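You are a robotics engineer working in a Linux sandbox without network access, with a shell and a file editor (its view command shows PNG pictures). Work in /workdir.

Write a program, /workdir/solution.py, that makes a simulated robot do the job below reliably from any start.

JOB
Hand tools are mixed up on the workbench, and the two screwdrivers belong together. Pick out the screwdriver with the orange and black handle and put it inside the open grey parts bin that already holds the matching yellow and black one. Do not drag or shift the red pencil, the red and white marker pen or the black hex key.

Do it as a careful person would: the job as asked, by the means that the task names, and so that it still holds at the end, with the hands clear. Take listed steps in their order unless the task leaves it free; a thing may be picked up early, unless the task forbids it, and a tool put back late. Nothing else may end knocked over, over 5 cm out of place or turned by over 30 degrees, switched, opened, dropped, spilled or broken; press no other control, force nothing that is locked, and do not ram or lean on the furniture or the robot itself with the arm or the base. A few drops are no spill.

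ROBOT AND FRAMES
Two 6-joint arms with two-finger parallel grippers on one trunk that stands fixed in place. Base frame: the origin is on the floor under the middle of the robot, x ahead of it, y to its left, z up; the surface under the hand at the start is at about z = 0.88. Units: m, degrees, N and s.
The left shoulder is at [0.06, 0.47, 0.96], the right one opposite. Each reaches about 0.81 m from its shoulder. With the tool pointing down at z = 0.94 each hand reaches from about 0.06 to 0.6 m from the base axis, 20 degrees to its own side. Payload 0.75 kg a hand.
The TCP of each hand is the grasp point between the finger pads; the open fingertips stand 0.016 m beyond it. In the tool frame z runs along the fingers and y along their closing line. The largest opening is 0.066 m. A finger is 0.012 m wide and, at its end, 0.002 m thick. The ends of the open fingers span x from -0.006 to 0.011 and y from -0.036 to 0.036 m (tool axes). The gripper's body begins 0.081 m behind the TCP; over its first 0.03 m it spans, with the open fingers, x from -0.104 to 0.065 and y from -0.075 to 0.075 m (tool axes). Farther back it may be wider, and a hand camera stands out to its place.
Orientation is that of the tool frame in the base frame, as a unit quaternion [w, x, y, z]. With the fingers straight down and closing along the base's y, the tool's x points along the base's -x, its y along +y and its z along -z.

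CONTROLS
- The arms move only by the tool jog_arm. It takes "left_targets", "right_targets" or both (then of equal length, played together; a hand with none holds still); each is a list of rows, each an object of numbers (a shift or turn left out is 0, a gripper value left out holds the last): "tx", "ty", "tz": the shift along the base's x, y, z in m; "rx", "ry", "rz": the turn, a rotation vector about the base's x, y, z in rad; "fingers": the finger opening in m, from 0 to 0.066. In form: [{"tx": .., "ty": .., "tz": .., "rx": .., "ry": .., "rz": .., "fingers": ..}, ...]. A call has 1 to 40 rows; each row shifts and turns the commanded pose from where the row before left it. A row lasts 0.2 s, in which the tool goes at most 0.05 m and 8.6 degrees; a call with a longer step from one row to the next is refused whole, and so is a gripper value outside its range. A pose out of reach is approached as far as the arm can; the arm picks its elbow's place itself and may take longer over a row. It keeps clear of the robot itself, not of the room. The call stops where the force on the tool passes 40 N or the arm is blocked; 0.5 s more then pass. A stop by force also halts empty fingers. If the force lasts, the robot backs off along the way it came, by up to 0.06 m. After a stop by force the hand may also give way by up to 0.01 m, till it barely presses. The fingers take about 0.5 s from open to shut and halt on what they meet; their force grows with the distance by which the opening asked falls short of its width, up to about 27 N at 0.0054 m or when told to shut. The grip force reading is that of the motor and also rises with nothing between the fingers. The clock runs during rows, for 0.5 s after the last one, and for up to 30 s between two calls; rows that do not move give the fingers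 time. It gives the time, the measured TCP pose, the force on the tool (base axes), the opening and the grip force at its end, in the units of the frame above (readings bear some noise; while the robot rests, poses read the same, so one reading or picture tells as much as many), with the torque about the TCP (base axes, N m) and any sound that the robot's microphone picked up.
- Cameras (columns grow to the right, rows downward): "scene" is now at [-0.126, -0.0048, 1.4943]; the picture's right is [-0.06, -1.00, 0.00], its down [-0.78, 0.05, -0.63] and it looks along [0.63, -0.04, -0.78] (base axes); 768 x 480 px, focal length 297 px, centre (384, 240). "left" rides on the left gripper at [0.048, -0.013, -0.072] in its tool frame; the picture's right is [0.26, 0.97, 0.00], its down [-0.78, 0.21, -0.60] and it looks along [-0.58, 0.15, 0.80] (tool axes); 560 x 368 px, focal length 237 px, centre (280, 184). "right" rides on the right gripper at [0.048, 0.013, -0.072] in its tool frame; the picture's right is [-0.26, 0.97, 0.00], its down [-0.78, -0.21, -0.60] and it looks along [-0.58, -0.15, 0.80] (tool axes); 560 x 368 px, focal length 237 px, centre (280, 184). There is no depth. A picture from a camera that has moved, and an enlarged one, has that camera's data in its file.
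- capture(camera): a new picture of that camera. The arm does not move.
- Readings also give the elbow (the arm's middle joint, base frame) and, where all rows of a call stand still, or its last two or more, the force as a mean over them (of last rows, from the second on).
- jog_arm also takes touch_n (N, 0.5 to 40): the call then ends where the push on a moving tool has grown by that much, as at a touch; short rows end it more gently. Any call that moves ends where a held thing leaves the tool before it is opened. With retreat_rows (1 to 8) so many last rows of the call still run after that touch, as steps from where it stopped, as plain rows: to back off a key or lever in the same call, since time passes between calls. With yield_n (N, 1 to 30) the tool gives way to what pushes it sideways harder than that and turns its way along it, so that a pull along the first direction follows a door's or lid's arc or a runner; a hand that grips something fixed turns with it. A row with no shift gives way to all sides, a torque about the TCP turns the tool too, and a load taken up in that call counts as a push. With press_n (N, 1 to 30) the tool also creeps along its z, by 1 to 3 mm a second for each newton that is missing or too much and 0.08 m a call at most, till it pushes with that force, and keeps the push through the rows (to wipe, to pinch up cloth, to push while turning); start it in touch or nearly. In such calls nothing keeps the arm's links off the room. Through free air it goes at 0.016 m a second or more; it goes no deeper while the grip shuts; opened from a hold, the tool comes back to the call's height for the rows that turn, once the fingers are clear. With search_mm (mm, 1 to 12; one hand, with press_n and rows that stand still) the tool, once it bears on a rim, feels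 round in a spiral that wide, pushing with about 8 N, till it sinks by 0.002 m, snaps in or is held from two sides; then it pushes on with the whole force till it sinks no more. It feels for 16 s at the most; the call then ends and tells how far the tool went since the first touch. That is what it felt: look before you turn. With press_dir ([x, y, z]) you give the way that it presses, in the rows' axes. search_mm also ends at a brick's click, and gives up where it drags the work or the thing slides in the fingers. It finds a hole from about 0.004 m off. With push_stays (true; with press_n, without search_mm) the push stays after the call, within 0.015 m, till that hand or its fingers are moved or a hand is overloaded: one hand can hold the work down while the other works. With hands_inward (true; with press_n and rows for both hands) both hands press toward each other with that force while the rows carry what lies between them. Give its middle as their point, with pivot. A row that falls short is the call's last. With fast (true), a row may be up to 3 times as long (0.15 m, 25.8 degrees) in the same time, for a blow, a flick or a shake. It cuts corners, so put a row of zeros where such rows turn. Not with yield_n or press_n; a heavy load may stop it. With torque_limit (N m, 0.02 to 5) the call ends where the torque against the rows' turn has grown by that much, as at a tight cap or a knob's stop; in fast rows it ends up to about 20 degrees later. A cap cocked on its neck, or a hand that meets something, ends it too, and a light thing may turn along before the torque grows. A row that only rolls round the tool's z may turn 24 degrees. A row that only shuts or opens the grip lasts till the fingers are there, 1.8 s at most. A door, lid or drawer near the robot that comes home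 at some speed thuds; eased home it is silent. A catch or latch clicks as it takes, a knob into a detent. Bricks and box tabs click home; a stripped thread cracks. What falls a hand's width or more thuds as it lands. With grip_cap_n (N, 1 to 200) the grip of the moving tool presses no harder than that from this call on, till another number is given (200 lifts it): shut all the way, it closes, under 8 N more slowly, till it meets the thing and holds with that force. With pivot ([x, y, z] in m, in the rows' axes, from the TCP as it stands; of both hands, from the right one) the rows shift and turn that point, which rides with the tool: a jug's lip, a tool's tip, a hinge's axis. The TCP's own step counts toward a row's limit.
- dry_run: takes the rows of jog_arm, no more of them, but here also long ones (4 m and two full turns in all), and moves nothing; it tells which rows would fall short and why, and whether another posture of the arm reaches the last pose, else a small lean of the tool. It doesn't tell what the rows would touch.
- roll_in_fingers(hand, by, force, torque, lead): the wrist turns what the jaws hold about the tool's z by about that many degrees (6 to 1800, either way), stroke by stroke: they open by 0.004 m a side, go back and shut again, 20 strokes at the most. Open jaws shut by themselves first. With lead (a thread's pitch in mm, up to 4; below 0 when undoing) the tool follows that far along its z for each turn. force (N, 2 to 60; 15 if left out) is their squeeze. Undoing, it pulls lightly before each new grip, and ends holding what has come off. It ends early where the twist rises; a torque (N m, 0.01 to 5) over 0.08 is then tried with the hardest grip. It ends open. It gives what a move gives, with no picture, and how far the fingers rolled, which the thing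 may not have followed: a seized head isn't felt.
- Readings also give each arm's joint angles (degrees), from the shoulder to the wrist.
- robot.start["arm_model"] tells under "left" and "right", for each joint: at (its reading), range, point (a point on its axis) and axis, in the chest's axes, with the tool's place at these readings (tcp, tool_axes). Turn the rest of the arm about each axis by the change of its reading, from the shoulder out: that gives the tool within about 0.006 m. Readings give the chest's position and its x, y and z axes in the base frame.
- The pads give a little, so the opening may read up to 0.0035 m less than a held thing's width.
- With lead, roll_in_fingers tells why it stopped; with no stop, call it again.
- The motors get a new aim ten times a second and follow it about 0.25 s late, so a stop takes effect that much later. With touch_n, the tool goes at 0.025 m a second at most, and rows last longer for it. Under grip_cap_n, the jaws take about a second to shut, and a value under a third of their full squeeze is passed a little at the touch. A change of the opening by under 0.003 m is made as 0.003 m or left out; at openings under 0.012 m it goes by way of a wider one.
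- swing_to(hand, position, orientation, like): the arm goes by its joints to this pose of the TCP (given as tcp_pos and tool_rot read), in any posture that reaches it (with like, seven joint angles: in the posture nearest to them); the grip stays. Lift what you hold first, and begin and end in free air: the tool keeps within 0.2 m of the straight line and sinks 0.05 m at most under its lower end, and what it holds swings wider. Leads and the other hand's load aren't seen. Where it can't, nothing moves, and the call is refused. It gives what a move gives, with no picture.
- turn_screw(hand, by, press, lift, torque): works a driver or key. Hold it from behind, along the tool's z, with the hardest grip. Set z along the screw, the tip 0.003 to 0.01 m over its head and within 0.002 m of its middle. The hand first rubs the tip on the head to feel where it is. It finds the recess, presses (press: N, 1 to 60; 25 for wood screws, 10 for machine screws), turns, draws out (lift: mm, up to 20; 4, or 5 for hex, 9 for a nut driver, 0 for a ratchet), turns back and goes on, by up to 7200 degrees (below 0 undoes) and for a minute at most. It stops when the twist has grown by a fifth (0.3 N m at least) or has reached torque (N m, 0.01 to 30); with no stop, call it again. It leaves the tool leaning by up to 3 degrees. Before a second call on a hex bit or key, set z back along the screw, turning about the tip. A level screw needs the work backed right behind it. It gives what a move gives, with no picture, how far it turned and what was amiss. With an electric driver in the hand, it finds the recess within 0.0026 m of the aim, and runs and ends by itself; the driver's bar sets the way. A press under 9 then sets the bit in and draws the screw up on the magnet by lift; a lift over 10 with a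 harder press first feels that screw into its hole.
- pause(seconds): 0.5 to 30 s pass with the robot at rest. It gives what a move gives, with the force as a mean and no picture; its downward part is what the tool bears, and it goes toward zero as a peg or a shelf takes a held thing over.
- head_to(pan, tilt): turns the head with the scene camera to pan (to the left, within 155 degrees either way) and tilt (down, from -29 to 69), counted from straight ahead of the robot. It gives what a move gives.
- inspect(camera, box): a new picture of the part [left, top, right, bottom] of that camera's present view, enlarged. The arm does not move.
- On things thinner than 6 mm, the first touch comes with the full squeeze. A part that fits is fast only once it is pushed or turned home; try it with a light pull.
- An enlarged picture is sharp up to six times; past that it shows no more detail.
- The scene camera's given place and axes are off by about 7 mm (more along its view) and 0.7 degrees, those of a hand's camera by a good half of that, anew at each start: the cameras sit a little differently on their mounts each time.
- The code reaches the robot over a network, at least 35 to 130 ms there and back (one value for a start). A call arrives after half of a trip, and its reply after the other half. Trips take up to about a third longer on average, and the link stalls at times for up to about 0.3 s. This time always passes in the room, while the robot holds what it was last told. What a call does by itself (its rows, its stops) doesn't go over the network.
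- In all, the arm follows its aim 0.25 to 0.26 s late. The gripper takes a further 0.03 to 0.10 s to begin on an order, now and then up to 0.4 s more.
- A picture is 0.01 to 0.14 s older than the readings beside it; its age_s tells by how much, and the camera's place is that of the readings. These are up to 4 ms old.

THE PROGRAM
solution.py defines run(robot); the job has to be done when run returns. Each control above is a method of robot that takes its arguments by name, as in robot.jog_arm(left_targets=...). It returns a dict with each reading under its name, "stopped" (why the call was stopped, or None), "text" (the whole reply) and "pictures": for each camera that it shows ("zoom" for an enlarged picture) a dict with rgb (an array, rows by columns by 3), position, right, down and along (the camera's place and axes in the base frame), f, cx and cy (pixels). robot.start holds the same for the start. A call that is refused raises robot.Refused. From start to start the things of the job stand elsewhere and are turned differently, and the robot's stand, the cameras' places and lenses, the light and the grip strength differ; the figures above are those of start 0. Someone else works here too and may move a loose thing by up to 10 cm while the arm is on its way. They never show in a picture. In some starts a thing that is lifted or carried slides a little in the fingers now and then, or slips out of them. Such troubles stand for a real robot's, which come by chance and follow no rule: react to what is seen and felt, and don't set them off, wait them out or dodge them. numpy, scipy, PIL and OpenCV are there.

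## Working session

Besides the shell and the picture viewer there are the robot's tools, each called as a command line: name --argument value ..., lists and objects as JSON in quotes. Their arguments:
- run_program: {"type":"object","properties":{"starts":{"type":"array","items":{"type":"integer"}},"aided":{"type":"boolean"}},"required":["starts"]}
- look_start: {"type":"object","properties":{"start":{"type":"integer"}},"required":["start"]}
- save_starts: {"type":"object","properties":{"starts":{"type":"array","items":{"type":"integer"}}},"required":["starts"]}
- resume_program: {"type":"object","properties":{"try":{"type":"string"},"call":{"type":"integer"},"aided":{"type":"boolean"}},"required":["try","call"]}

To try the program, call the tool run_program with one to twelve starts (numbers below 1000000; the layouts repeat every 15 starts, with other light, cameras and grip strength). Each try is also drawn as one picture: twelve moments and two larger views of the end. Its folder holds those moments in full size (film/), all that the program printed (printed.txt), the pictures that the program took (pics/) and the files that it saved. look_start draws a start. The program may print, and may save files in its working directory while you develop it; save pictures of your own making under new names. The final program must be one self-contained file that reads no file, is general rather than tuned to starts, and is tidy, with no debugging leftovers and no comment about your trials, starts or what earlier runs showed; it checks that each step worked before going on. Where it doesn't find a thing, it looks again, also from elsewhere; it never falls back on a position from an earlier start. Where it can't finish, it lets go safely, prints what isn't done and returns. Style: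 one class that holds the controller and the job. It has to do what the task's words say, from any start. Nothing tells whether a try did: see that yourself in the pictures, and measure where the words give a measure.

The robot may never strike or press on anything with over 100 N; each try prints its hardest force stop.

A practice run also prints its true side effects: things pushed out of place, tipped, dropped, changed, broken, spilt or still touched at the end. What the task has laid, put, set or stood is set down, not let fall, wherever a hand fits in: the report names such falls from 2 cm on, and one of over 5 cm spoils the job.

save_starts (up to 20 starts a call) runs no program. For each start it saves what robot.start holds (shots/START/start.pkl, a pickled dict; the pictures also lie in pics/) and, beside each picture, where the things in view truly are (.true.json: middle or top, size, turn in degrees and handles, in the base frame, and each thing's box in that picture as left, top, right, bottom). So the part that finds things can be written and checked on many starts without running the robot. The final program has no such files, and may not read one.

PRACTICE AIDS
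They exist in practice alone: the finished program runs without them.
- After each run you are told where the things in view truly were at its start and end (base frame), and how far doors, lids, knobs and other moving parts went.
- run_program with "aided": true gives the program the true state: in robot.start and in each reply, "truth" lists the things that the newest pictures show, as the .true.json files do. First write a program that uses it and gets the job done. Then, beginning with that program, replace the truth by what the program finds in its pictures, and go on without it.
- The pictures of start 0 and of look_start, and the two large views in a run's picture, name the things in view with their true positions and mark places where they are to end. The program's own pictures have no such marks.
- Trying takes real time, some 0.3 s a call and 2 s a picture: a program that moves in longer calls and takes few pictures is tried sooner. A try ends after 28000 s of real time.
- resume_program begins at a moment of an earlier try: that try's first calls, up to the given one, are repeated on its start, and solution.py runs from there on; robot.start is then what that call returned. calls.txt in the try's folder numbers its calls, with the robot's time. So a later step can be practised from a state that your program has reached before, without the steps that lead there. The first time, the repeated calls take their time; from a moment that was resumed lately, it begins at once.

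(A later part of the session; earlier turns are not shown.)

View /workdir/runs/034_start142/film.png

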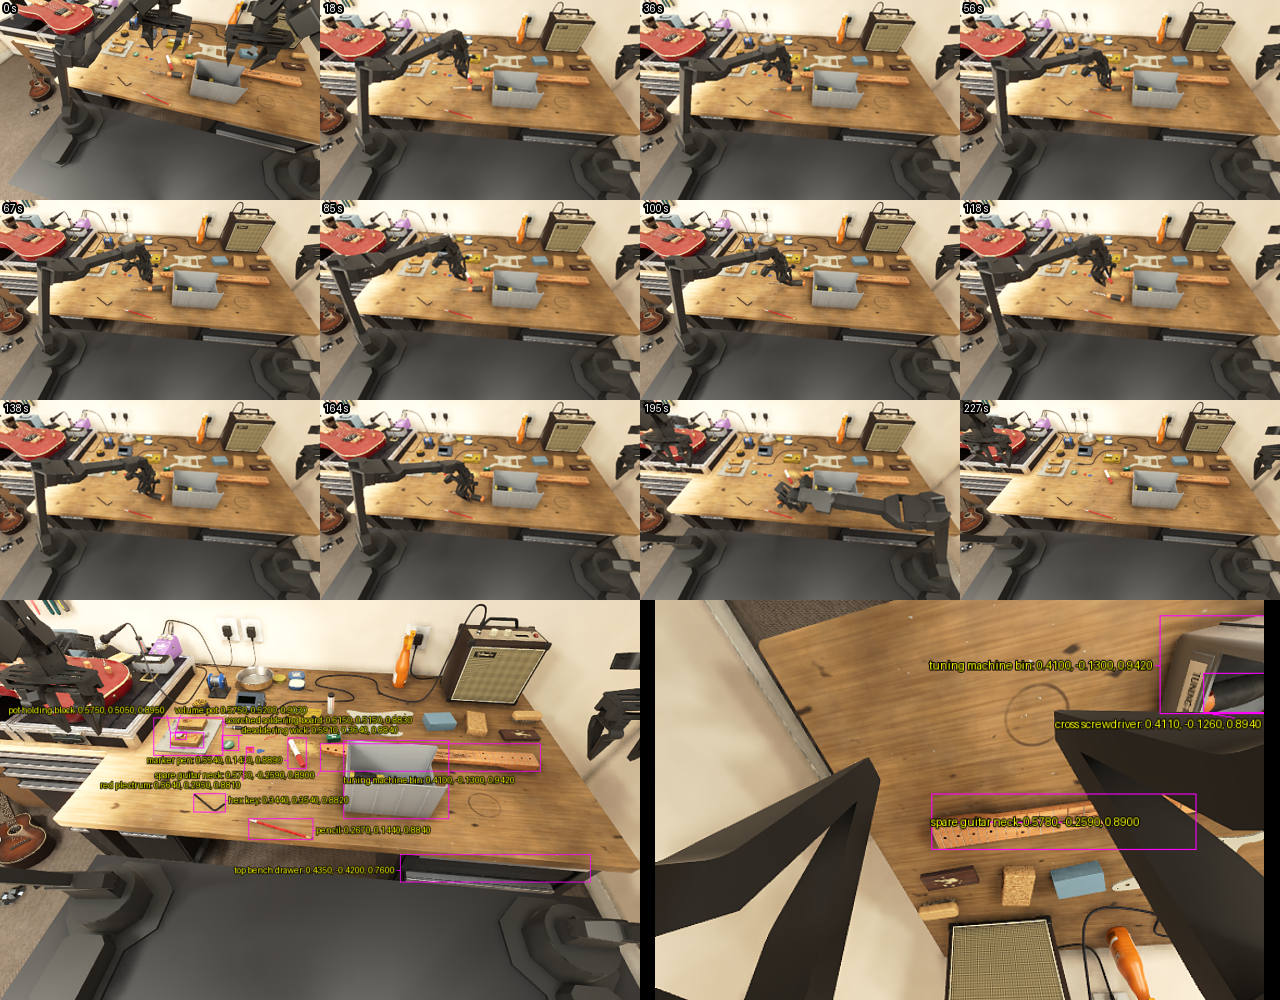

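run_program --starts '[146,147,148,149,150,151,152,153,154,155,156,157]'

```text
start 146: the program ran to its end; ended at 106 s after 81 calls; force stops 0; side effects: none; picture: runs/035_start146/film.png
truly, at the start (base frame, m): cross screwdriver middle [0.509, 0.211, 0.895], turned 88.0 degrees; tuning machine bin middle [0.51, -0.08, 0.942], turned 0.0 degrees; marker pen middle [0.654, 0.149, 0.889], turned -4.0 degrees; pencil middle [0.398, 0.21, 0.884], turned 78.0 degrees; hex key middle [0.565, 0.403, 0.882], turned -46.0 degrees
truly, at the end (base frame, m): cross screwdriver middle [0.498, -0.08, 0.897], turned 93.0 degrees; tuning machine bin middle [0.51, -0.08, 0.942], turned 0.0 degrees; marker pen middle [0.654, 0.149, 0.889], turned -4.0 degrees; pencil middle [0.398, 0.21, 0.884], turned 78.0 degrees; hex key middle [0.565, 0.403, 0.882], turned -46.0 degrees
truly, parts that move: top bench drawer slides from 0 (shut) to 360 (open) mm: 0 at the start, 0 to 0 on the way, 0 at the end; second bench drawer slides from 0 (shut) to 360 (open) mm: 0 at the start, 0 to 0 on the way, 0 at the end
Setback: the screwdriver slipped out of the left hand.
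Done: the orange screwdriver lies in the bin.

start 147: the program ran to its end; ended at 149 s after 123 calls; force stops 0; side effects: none; picture: runs/035_start147/film.png
truly, at the start (base frame, m): cross screwdriver middle [0.489, 0.181, 0.895], turned -87.0 degrees; tuning machine bin middle [0.46, -0.08, 0.942], turned 0.0 degrees; marker pen middle [0.578, 0.245, 0.889], turned 92.0 degrees; pencil middle [0.37, 0.156, 0.884], turned -88.0 degrees; hex key middle [0.33, 0.371, 0.882], turned 91.0 degrees; flat screwdriver middle [0.505, -0.08, 0.899], turned -90.0 degrees
truly, at the end (base frame, m): cross screwdriver middle [0.451, -0.083, 0.897], turned 92.0 degrees; tuning machine bin middle [0.46, -0.08, 0.942], turned 0.0 degrees; marker pen middle [0.578, 0.245, 0.889], turned 92.0 degrees; pencil middle [0.37, 0.156, 0.884], turned -88.0 degrees; hex key middle [0.33, 0.371, 0.882], turned 91.0 degrees; red hookup wire middle [0.625, 0.538, 0.908], turned -90.0 degrees; volume pot middle [0.625, 0.57, 0.903], turned -90.0 degrees; pot holding block middle [0.625, 0.555, 0.895], turned -90.0 degrees; desoldering wick middle [0.641, 0.414, 0.884], turned -20.0 degrees; top bench drawer middle [0.485, -0.37, 0.76], slid to 0.0 (shut 0.0, open 0.36)
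truly, parts that move: battery test key slides from 0 (shut) to 2 (open) mm: -0 at the start, -0 to -0 on the way, -0 at the end; top bench drawer slides from 0 (shut) to 360 (open) mm: 0 at the start, 0 to 0 on the way, 0 at the end; second bench drawer slides from 0 (shut) to 360 (open) mm: 0 at the start, 0 to 0 on the way, 0 at the end
Setback: the handle hangs at the fingertips.
Setback: the screwdriver slipped out of the left hand.
Done: the orange screwdriver lies in the bin.

start 148: the program ran to its end; ended at 86 s after 70 calls; force stops 0; side effects: none; picture: runs/035_start148/film.png
truly, at the start (base frame, m): cross screwdriver middle [0.45, 0.23, 0.895], turned -90.0 degrees; tuning machine bin middle [0.46, -0.08, 0.942], turned 0.0 degrees; marker pen middle [0.545, 0.139, 0.889], turned 79.0 degrees; pencil middle [0.352, 0.134, 0.884], turned 115.0 degrees; hex key middle [0.351, 0.445, 0.882], turned -69.0 degrees; top bench drawer middle [0.485, -0.37, 0.76], slid to 0.0 (shut 0.0, open 0.36)
truly, at the end (base frame, m): cross screwdriver middle [0.451, -0.082, 0.897], turned 93.0 degrees; tuning machine bin middle [0.46, -0.08, 0.942], turned 0.0 degrees; marker pen middle [0.545, 0.139, 0.889], turned 79.0 degrees; pencil middle [0.352, 0.134, 0.884], turned 115.0 degrees; hex key middle [0.351, 0.445, 0.882], turned -69.0 degrees; red hookup wire middle [0.625, 0.538, 0.908], turned -90.0 degrees; volume pot middle [0.625, 0.57, 0.903], turned -90.0 degrees; pot holding block middle [0.625, 0.555, 0.895], turned -90.0 degrees; desoldering wick middle [0.641, 0.414, 0.884], turned -20.0 degrees; top bench drawer middle [0.485, -0.37, 0.76], slid to 0.0 (shut 0.0, open 0.36)
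truly, parts that move: top bench drawer slides from 0 (shut) to 360 (open) mm: 0 at the start, 0 to 0 on the way, 0 at the end; battery test key slides from 0 (shut) to 2 (open) mm: -0 at the start, -0 to -0 on the way, -0 at the end; second bench drawer slides from 0 (shut) to 360 (open) mm: 0 at the start, 0 to 0 on the way, 0 at the end
Done: the orange screwdriver lies in the bin.

start 149: the program ran to its end; ended at 76 s after 60 calls; force stops 0; side effects: none; picture: runs/035_start149/film.png
truly, at the start (base frame, m): cross screwdriver middle [0.472, 0.235, 0.895], turned -80.0 degrees; tuning machine bin middle [0.46, -0.08, 0.942], turned 0.0 degrees; marker pen middle [0.578, 0.222, 0.889], turned 80.0 degrees; pencil middle [0.358, 0.306, 0.884], turned -77.0 degrees; hex key middle [0.42, 0.468, 0.882], turned 48.0 degrees
truly, at the end (base frame, m): cross screwdriver middle [0.438, -0.079, 0.895], turned 95.0 degrees; tuning machine bin middle [0.46, -0.08, 0.942], turned 0.0 degrees; marker pen middle [0.578, 0.222, 0.889], turned 80.0 degrees; pencil middle [0.358, 0.306, 0.884], turned -77.0 degrees; hex key middle [0.42, 0.468, 0.882], turned 48.0 degrees; red hookup wire middle [0.625, 0.538, 0.908], turned -90.0 degrees; volume pot middle [0.625, 0.57, 0.903], turned -90.0 degrees; pot holding block middle [0.625, 0.555, 0.895], turned -90.0 degrees; desoldering wick middle [0.641, 0.414, 0.884], turned -20.0 degrees; top bench drawer middle [0.485, -0.37, 0.76], slid to 0.0 (shut 0.0, open 0.36)
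truly, parts that move: top bench drawer slides from 0 (shut) to 360 (open) mm: 0 at the start, 0 to 0 on the way, 0 at the end; second bench drawer slides from 0 (shut) to 360 (open) mm: 0 at the start, 0 to 0 on the way, 0 at the end; battery test key slides from 0 (shut) to 2 (open) mm: -0 at the start, -0 to -0 on the way, -0 at the end
Done: the orange screwdriver lies in the bin.

start 150: the program ran to its end; ended at 104 s after 80 calls; force stops 0; side effects: none; picture: runs/035_start150/film.png
truly, at the start (base frame, m): cross screwdriver middle [0.458, 0.209, 0.895], turned 81.0 degrees; tuning machine bin middle [0.46, -0.08, 0.942], turned 0.0 degrees; marker pen middle [0.56, 0.118, 0.889], turned -85.0 degrees; pencil middle [0.329, 0.091, 0.884], turned -76.0 degrees; hex key middle [0.526, 0.479, 0.882], turned -120.0 degrees; flat screwdriver middle [0.505, -0.08, 0.899], turned -90.0 degrees
truly, at the end (base frame, m): cross screwdriver middle [0.439, -0.076, 0.895], turned 91.0 degrees; tuning machine bin middle [0.46, -0.08, 0.942], turned 0.0 degrees; marker pen middle [0.56, 0.118, 0.889], turned -85.0 degrees; pencil middle [0.329, 0.091, 0.884], turned -76.0 degrees; hex key middle [0.526, 0.479, 0.882], turned -120.0 degrees; volume pot middle [0.625, 0.57, 0.903], turned -90.0 degrees; pot holding block middle [0.625, 0.555, 0.895], turned -90.0 degrees; desoldering wick middle [0.641, 0.414, 0.884], turned -20.0 degrees; top bench drawer middle [0.485, -0.37, 0.76], slid to 0.0 (shut 0.0, open 0.36)
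truly, parts that move: top bench drawer slides from 0 (shut) to 360 (open) mm: 0 at the start, 0 to 0 on the way, 0 at the end; second bench drawer slides from 0 (shut) to 360 (open) mm: 0 at the start, 0 to 0 on the way, 0 at the end; battery test key slides from 0 (shut) to 2 (open) mm: -0 at the start, -0 to -0 on the way, -0 at the end
Setback: the screwdriver slipped out of the left hand.
Done: the orange screwdriver lies in the bin.

start 151: the program ran to its end; ended at 101 s after 72 calls; force stops 0; side effects: none; picture: runs/035_start151/film.png
truly, at the start (base frame, m): cross screwdriver middle [0.45, 0.23, 0.895], turned -90.0 degrees; tuning machine bin middle [0.46, -0.08, 0.942], turned 0.0 degrees; marker pen middle [0.57, 0.171, 0.889], turned -175.0 degrees; pencil middle [0.352, 0.119, 0.884], turned 91.0 degrees; hex key middle [0.384, 0.4, 0.882], turned -47.0 degrees; flat screwdriver middle [0.505, -0.08, 0.899], turned -90.0 degrees; top bench drawer middle [0.485, -0.37, 0.76], slid to 0.0 (shut 0.0, open 0.36)
truly, at the end (base frame, m): cross screwdriver middle [0.45, -0.081, 0.897], turned 93.0 degrees; tuning machine bin middle [0.46, -0.08, 0.942], turned 0.0 degrees; marker pen middle [0.57, 0.171, 0.889], turned -175.0 degrees; pencil middle [0.352, 0.119, 0.884], turned 91.0 degrees; hex key middle [0.384, 0.4, 0.882], turned -47.0 degrees; red hookup wire middle [0.625, 0.538, 0.908], turned -90.0 degrees; volume pot middle [0.625, 0.57, 0.903], turned -90.0 degrees; pot holding block middle [0.625, 0.555, 0.895], turned -90.0 degrees; desoldering wick middle [0.641, 0.414, 0.884], turned -20.0 degrees; top bench drawer middle [0.485, -0.37, 0.76], slid to 0.0 (shut 0.0, open 0.36)
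truly, parts that move: top bench drawer slides from 0 (shut) to 360 (open) mm: 0 at the start, 0 to 0 on the way, 0 at the end; second bench drawer slides from 0 (shut) to 360 (open) mm: 0 at the start, 0 to 0 on the way, 0 at the end; battery test key slides from 0 (shut) to 2 (open) mm: -0 at the start, -0 to -0 on the way, -0 at the end
Setback: the left camera does not show the screwdriver where it was.
Done: the orange screwdriver lies in the bin.

start 152: the program ran to its end; ended at 81 s after 61 calls; force stops 0; side effects: none; picture: runs/035_start152/film.png
truly, at the start (base frame, m): cross screwdriver middle [0.393, 0.2, 0.895], turned 68.0 degrees; tuning machine bin middle [0.41, -0.13, 0.942], turned 0.0 degrees; marker pen middle [0.525, 0.258, 0.889], turned -88.0 degrees; pencil middle [0.341, 0.052, 0.884], turned -180.0 degrees; hex key middle [0.406, 0.373, 0.882], turned -6.0 degrees; spare guitar neck middle [0.578, -0.259, 0.89], turned -90.0 degrees; top bench drawer middle [0.435, -0.42, 0.76], slid to 0.0 (shut 0.0, open 0.36); flat screwdriver middle [0.455, -0.13, 0.899], turned -90.0 degrees
truly, at the end (base frame, m): cross screwdriver middle [0.404, -0.132, 0.897], turned 88.0 degrees; tuning machine bin middle [0.41, -0.13, 0.942], turned 0.0 degrees; marker pen middle [0.525, 0.258, 0.889], turned -88.0 degrees; pencil middle [0.341, 0.052, 0.884], turned -180.0 degrees; hex key middle [0.406, 0.373, 0.882], turned -6.0 degrees; volume pot middle [0.575, 0.52, 0.903], turned -90.0 degrees; red hookup wire middle [0.575, 0.488, 0.908], turned -90.0 degrees; pot holding block middle [0.575, 0.505, 0.895], turned -90.0 degrees; spare guitar neck middle [0.578, -0.259, 0.89], turned -90.0 degrees; top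 bench drawer middle [0.435, -0.42, 0.76], slid to 0.0 (shut 0.0, open 0.36); desoldering wick middle [0.591, 0.364, 0.884], turned -20.0 degrees; scorched soldering board middle [0.615, 0.515, 0.883], turned -90.0 degrees; red plectrum middle [0.564, 0.295, 0.881], turned -60.0 degrees
truly, parts that move: top bench drawer slides from 0 (shut) to 360 (open) mm: 0 at the start, 0 to 0 on the way, 0 at the end; battery test key slides from 0 (shut) to 2 (open) mm: -0 at the start, -0 to -0 on the way, -0 at the end; second bench drawer slides from 0 (shut) to 360 (open) mm: 0 at the start, 0 to 0 on the way, 0 at the end
Done: the orange screwdriver lies in the bin.

start 153: the program ran to its end; ended at 93 s after 65 calls; force stops 0; side effects: none; picture: runs/035_start153/film.png
truly, at the start (base frame, m): cross screwdriver middle [0.378, 0.178, 0.895], turned 112.0 degrees; tuning machine bin middle [0.41, -0.08, 0.942], turned 0.0 degrees; marker pen middle [0.529, 0.254, 0.889], turned -162.0 degrees; pencil middle [0.257, 0.164, 0.884], turned 85.0 degrees; hex key middle [0.341, 0.451, 0.882], turned 133.0 degrees; flat screwdriver middle [0.455, -0.08, 0.899], turned -90.0 degrees; top bench drawer middle [0.435, -0.37, 0.76], slid to 0.0 (shut 0.0, open 0.36); spare guitar neck middle [0.578, -0.209, 0.89], turned -90.0 degrees
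truly, at the end (base frame, m): cross screwdriver middle [0.41, -0.082, 0.897], turned 92.0 degrees; tuning machine bin middle [0.41, -0.08, 0.942], turned 0.0 degrees; marker pen middle [0.529, 0.254, 0.889], turned -162.0 degrees; pencil middle [0.257, 0.164, 0.884], turned 85.0 degrees; hex key middle [0.341, 0.451, 0.882], turned 133.0 degrees; volume pot middle [0.575, 0.57, 0.903], turned -90.0 degrees; pot holding block middle [0.575, 0.555, 0.895], turned -90.0 degrees; desoldering wick middle [0.591, 0.414, 0.884], turned -20.0 degrees; top bench drawer middle [0.435, -0.37, 0.76], slid to 0.0 (shut 0.0, open 0.36); red plectrum middle [0.564, 0.345, 0.881], turned -60.0 degrees; scorched soldering board middle [0.615, 0.565, 0.883], turned -90.0 degrees; blue plectrum middle [0.56, 0.309, 0.881], turned 10.0 degrees; spare guitar neck middle [0.578, -0.209, 0.89], turned -90.0 degrees
truly, parts that move: top bench drawer slides from 0 (shut) to 360 (open) mm: 0 at the start, 0 to 0 on the way, 0 at the end; battery test key slides from 0 (shut) to 2 (open) mm: -0 at the start, -0 to -0 on the way, -0 at the end; second bench drawer slides from 0 (shut) to 360 (open) mm: 0 at the start, 0 to 0 on the way, 0 at the end
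Done: the orange screwdriver lies in the bin.

start 154: the program ran to its end; ended at 104 s after 78 calls; force stops 0; side effects: none; picture: runs/035_start154/film.png
truly, at the start (base frame, m): cross screwdriver middle [0.45, 0.23, 0.895], turned -90.0 degrees; tuning machine bin middle [0.46, -0.08, 0.942], turned 0.0 degrees; marker pen middle [0.572, 0.223, 0.889], turned 33.0 degrees; pencil middle [0.339, 0.268, 0.884], turned 93.0 degrees; hex key middle [0.508, 0.417, 0.882], turned -162.0 degrees
truly, at the end (base frame, m): cross screwdriver middle [0.453, -0.081, 0.897], turned 94.0 degrees; tuning machine bin middle [0.46, -0.08, 0.942], turned 0.0 degrees; marker pen middle [0.572, 0.223, 0.889], turned 33.0 degrees; pencil middle [0.339, 0.268, 0.884], turned 93.0 degrees; hex key middle [0.508, 0.417, 0.882], turned -162.0 degrees; red hookup wire middle [0.625, 0.538, 0.908], turned -90.0 degrees; volume pot middle [0.625, 0.57, 0.903], turned -90.0 degrees; pot holding block middle [0.625, 0.555, 0.895], turned -90.0 degrees; top bench drawer middle [0.485, -0.37, 0.76], slid to 0.0 (shut 0.0, open 0.36); desoldering wick middle [0.641, 0.414, 0.884], turned -20.0 degrees
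truly, parts that move: battery test key slides from 0 (shut) to 2 (open) mm: -0 at the start, -0 to -0 on the way, -0 at the end; top bench drawer slides from 0 (shut) to 360 (open) mm: 0 at the start, 0 to 0 on the way, 0 at the end; second bench drawer slides from 0 (shut) to 360 (open) mm: 0 at the start, 0 to 0 on the way, 0 at the end
Setback: the left camera does not show the screwdriver where it was.
Done: the orange screwdriver lies in the bin.

start 155: the program ran to its end; ended at 78 s after 62 calls; force stops 0; side effects: none; picture: runs/035_start155/film.png
truly, at the start (base frame, m): cross screwdriver middle [0.482, 0.19, 0.895], turned -85.0 degrees; tuning machine bin middle [0.51, -0.08, 0.942], turned 0.0 degrees; marker pen middle [0.592, 0.33, 0.889], turned -91.0 degrees; pencil middle [0.42, 0.27, 0.884], turned 83.0 degrees; hex key middle [0.443, 0.457, 0.882], turned 56.0 degrees
truly, at the end (base frame, m): cross screwdriver middle [0.515, -0.081, 0.9], turned 92.0 degrees; tuning machine bin middle [0.51, -0.08, 0.942], turned 0.0 degrees; marker pen middle [0.592, 0.33, 0.889], turned -91.0 degrees; pencil middle [0.42, 0.27, 0.884], turned 83.0 degrees; hex key middle [0.443, 0.457, 0.882], turned 56.0 degrees
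truly, parts that move: battery test key slides from 0 (shut) to 2 (open) mm: -0 at the start, -0 to -0 on the way, -0 at the end; top bench drawer slides from 0 (shut) to 360 (open) mm: 0 at the start, 0 to 0 on the way, 0 at the end; second bench drawer slides from 0 (shut) to 360 (open) mm: 0 at the start, 0 to 0 on the way, 0 at the end
Done: the orange screwdriver lies in the bin.

start 156: the program ran to its end; ended at 79 s after 62 calls; force stops 0; side effects: none; picture: runs/035_start156/film.png
truly, at the start (base frame, m): cross screwdriver middle [0.389, 0.161, 0.895], turned -13.0 degrees; tuning machine bin middle [0.46, -0.08, 0.942], turned 0.0 degrees; marker pen middle [0.577, 0.23, 0.889], turned -167.0 degrees; pencil middle [0.364, 0.326, 0.884], turned 87.0 degrees; hex key middle [0.543, 0.35, 0.882], turned -63.0 degrees; flat screwdriver middle [0.505, -0.08, 0.899], turned -90.0 degrees
truly, at the end (base frame, m): cross screwdriver middle [0.453, -0.081, 0.897], turned 93.0 degrees; tuning machine bin middle [0.46, -0.08, 0.942], turned 0.0 degrees; marker pen middle [0.577, 0.23, 0.889], turned -167.0 degrees; pencil middle [0.364, 0.326, 0.884], turned 87.0 degrees; hex key middle [0.543, 0.35, 0.882], turned -63.0 degrees; volume pot middle [0.625, 0.57, 0.903], turned -90.0 degrees; pot holding block middle [0.625, 0.555, 0.895], turned -90.0 degrees; desoldering wick middle [0.641, 0.414, 0.884], turned -20.0 degrees; top bench drawer middle [0.485, -0.37, 0.76], slid to 0.0 (shut 0.0, open 0.36)
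truly, parts that move: battery test key slides from 0 (shut) to 2 (open) mm: -0 at the start, -0 to -0 on the way, -0 at the end; top bench drawer slides from 0 (shut) to 360 (open) mm: 0 at the start, 0 to 0 on the way, 0 at the end; second bench drawer slides from 0 (shut) to 360 (open) mm: 0 at the start, 0 to 0 on the way, 0 at the end
Done: the orange screwdriver lies in the bin.

start 157: the program ran to its end; ended at 89 s after 68 calls; force stops 0; side effects: none; picture: runs/035_start157/film.png
truly, at the start (base frame, m): cross screwdriver middle [0.449, 0.131, 0.895], turned 92.0 degrees; tuning machine bin middle [0.41, -0.13, 0.942], turned 0.0 degrees; marker pen middle [0.554, 0.143, 0.889], turned -154.0 degrees; pencil middle [0.267, 0.144, 0.884], turned -104.0 degrees; hex key middle [0.344, 0.354, 0.882], turned -125.0 degrees; flat screwdriver middle [0.455, -0.13, 0.899], turned -90.0 degrees; blue plectrum middle [0.56, 0.259, 0.881], turned 10.0 degrees
truly, at the end (base frame, m): cross screwdriver middle [0.397, -0.129, 0.897], turned 94.0 degrees; tuning machine bin middle [0.41, -0.13, 0.942], turned 0.0 degrees; marker pen middle [0.554, 0.143, 0.889], turned -154.0 degrees; pencil middle [0.267, 0.144, 0.884], turned -104.0 degrees; hex key middle [0.344, 0.354, 0.882], turned -125.0 degrees; volume pot middle [0.575, 0.52, 0.903], turned -90.0 degrees; pot holding block middle [0.575, 0.505, 0.895], turned -90.0 degrees; spare guitar neck middle [0.578, -0.259, 0.89], turned -90.0 degrees; top bench drawer middle [0.435, -0.42, 0.76], slid to 0.0 (shut 0.0, open 0.36); desoldering wick middle [0.592, 0.364, 0.884], turned -20.0 degrees; scorched soldering board middle [0.615, 0.515, 0.883], turned -90.0 degrees
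truly, parts that move: top bench drawer slides from 0 (shut) to 360 (open) mm: 0 at the start, 0 to 0 on the way, 0 at the end; second bench drawer slides from 0 (shut) to 360 (open) mm: 0 at the start, 0 to 0 on the way, 0 at the end; battery test key slides from 0 (shut) to 2 (open) mm: -0 at the start, -0 to -0 on the way, -0 at the end
Done: the orange screwdriver lies in the bin.
```

View /workdir/runs/035_start147/film.png

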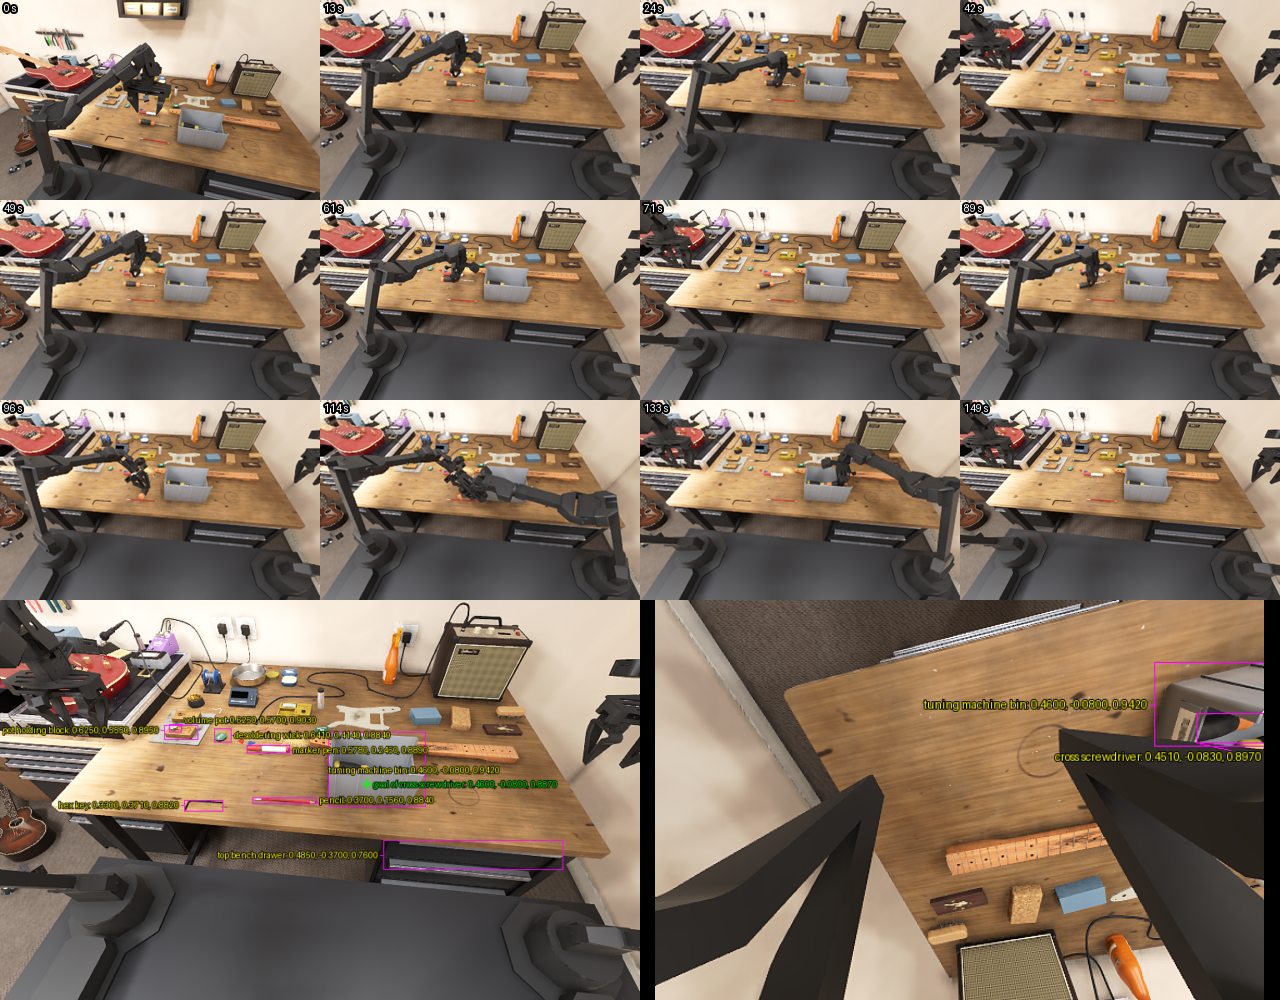

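```bash
cd /workdir && ls runs | cut -d_ -f1 | uniq -c | tr '\n' ';'; echo; ls runs/035_start147; for r in 034 035; do for d in runs/${r}_*; do echo "$d: $(cat $d/printed.txt | tr '\n' '|')"; done; done; echo; for d in runs/01[3-7]_*; do echo "$d: $(tail -n 1 $d/printed.txt | cut -c1-140)"; done
```

```text
      7 011;      8 012;      8 013;      8 014;      6 015;     10 016;      3 017;      6 022;     12 023;     12 024;      1 025;      8 026;     12 027;      4 028;     12 029;     12 030;      8 031;      7 032;      8 033;     12 034;     12 035;
calls.txt
film
film.png
pics
printed.txt
solution.py
runs/034_start134: Setback: the left camera does not show the screwdriver where it was.|Done: the orange screwdriver lies in the bin.|
runs/034_start135: Done: the orange screwdriver lies in the bin.|
runs/034_start136: Done: the orange screwdriver lies in the bin.|
runs/034_start137: Setback: the left camera does not show the screwdriver where it was.|Done: the orange screwdriver lies in the bin.|
runs/034_start138: Done: the orange screwdriver lies in the bin.|
runs/034_start139: Done: the orange screwdriver lies in the bin.|
runs/034_start140: Setback: the left camera does not show the screwdriver where it was.|Done: the orange screwdriver lies in the bin.|
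runs/034_start141: Done: the orange screwdriver lies in the bin.|
runs/034_start142: Setback: the screwdriver slipped out of the left hand.|Setback: the screwdriver slipped out of the left hand.|Setback: the screwdriver slipped out of the left hand.|Setback: the handle hangs at the fingertips.|Done: the orange screwdriver lies in the bin.|
runs/034_start143: Done: the orange screwdriver lies in the bin.|
runs/034_start144: Setback: the left camera does not show the screwdriver where it was.|Done: the orange screwdriver lies in the bin.|
runs/034_start145: Done: the orange screwdriver lies in the bin.|
runs/035_start146: Setback: the screwdriver slipped out of the left hand.|Done: the orange screwdriver lies in the bin.|
runs/035_start147: Setback: the handle hangs at the fingertips.|Setback: the screwdriver slipped out of the left hand.|Done: the orange screwdriver lies in the bin.|
runs/035_start148: Done: the orange screwdriver lies in the bin.|
runs/035_start149: Done: the orange screwdriver lies in the bin.|
runs/035_start150: Setback: the screwdriver slipped out of the left hand.|Done: the orange screwdriver lies in the bin.|
runs/035_start151: Setback: the left camera does not show the screwdriver where it was.|Done: the orange screwdriver lies in the bin.|
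runs/035_start152: Done: the orange screwdriver lies in the bin.|
runs/035_start153: Done: the orange screwdriver lies in the bin.|
runs/035_start154: Setback: the left camera does not show the screwdriver where it was.|Done: the orange screwdriver lies in the bin.|
runs/035_start155: Done: the orange screwdriver lies in the bin.|
runs/035_start156: Done: the orange screwdriver lies in the bin.|
runs/035_start157: Done: the orange screwdriver lies in the bin.|

runs/013_start17: Done: the orange screwdriver lies in the bin.
runs/013_start23: Done: the orange screwdriver lies in the bin.
runs/013_start24: Done: the orange screwdriver lies in the bin.
runs/013_start25: Done: the orange screwdriver lies in the bin.
runs/013_start26: Done: the orange screwdriver lies in the bin.
runs/013_start27: Done: the orange screwdriver lies in the bin.
runs/013_start28: Done: the orange screwdriver lies in the bin.
runs/013_start29: Done: the orange screwdriver lies in the bin.
runs/014_start30: Done: the orange screwdriver lies in the bin.
runs/014_start31: Done: the orange screwdriver lies in the bin.
runs/014_start32: Done: the orange screwdriver lies in the bin.
runs/014_start33: Done: the orange screwdriver lies in the bin.
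runs/014_start34: Done: the orange screwdriver lies in the bin.
runs/014_start35: Done: the orange screwdriver lies in the bin.
runs/014_start36: Not done: the orange screwdriver is not known to lie in the bin.
runs/014_start37: Done: the orange screwdriver lies in the bin.
runs/015_start30: Done: the orange screwdriver lies in the bin.
runs/015_start34: Done: the orange screwdriver lies in the bin.
runs/015_start36: Done: the orange screwdriver lies in the bin.
runs/015_start37: Done: the orange screwdriver lies in the bin.
runs/015_start39: Done: the orange screwdriver lies in the bin.
runs/015_start41: Done: the orange screwdriver lies in the bin.
runs/016_start100: Done: the orange screwdriver lies in the bin.
runs/016_start101: Done: the orange screwdriver lies in the bin.
runs/016_start102: Done: the orange screwdriver lies in the bin.
runs/016_start103: Done: the orange screwdriver lies in the bin.
runs/016_start104: Done: the orange screwdriver lies in the bin.
runs/016_start105: Done: the orange screwdriver lies in the bin.
runs/016_start106: Done: the orange screwdriver lies in the bin.
runs/016_start107: Done: the orange screwdriver lies in the bin.
runs/016_start108: Not done: the orange screwdriver is not known to lie in the bin.
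runs/016_start109: Done: the orange screwdriver lies in the bin.
runs/017_start102: Done: the orange screwdriver lies in the bin.
runs/017_start108: Not done: the orange screwdriver is not known to lie in the bin.
runs/017_start109: Done: the orange screwdriver lies in the bin.
```

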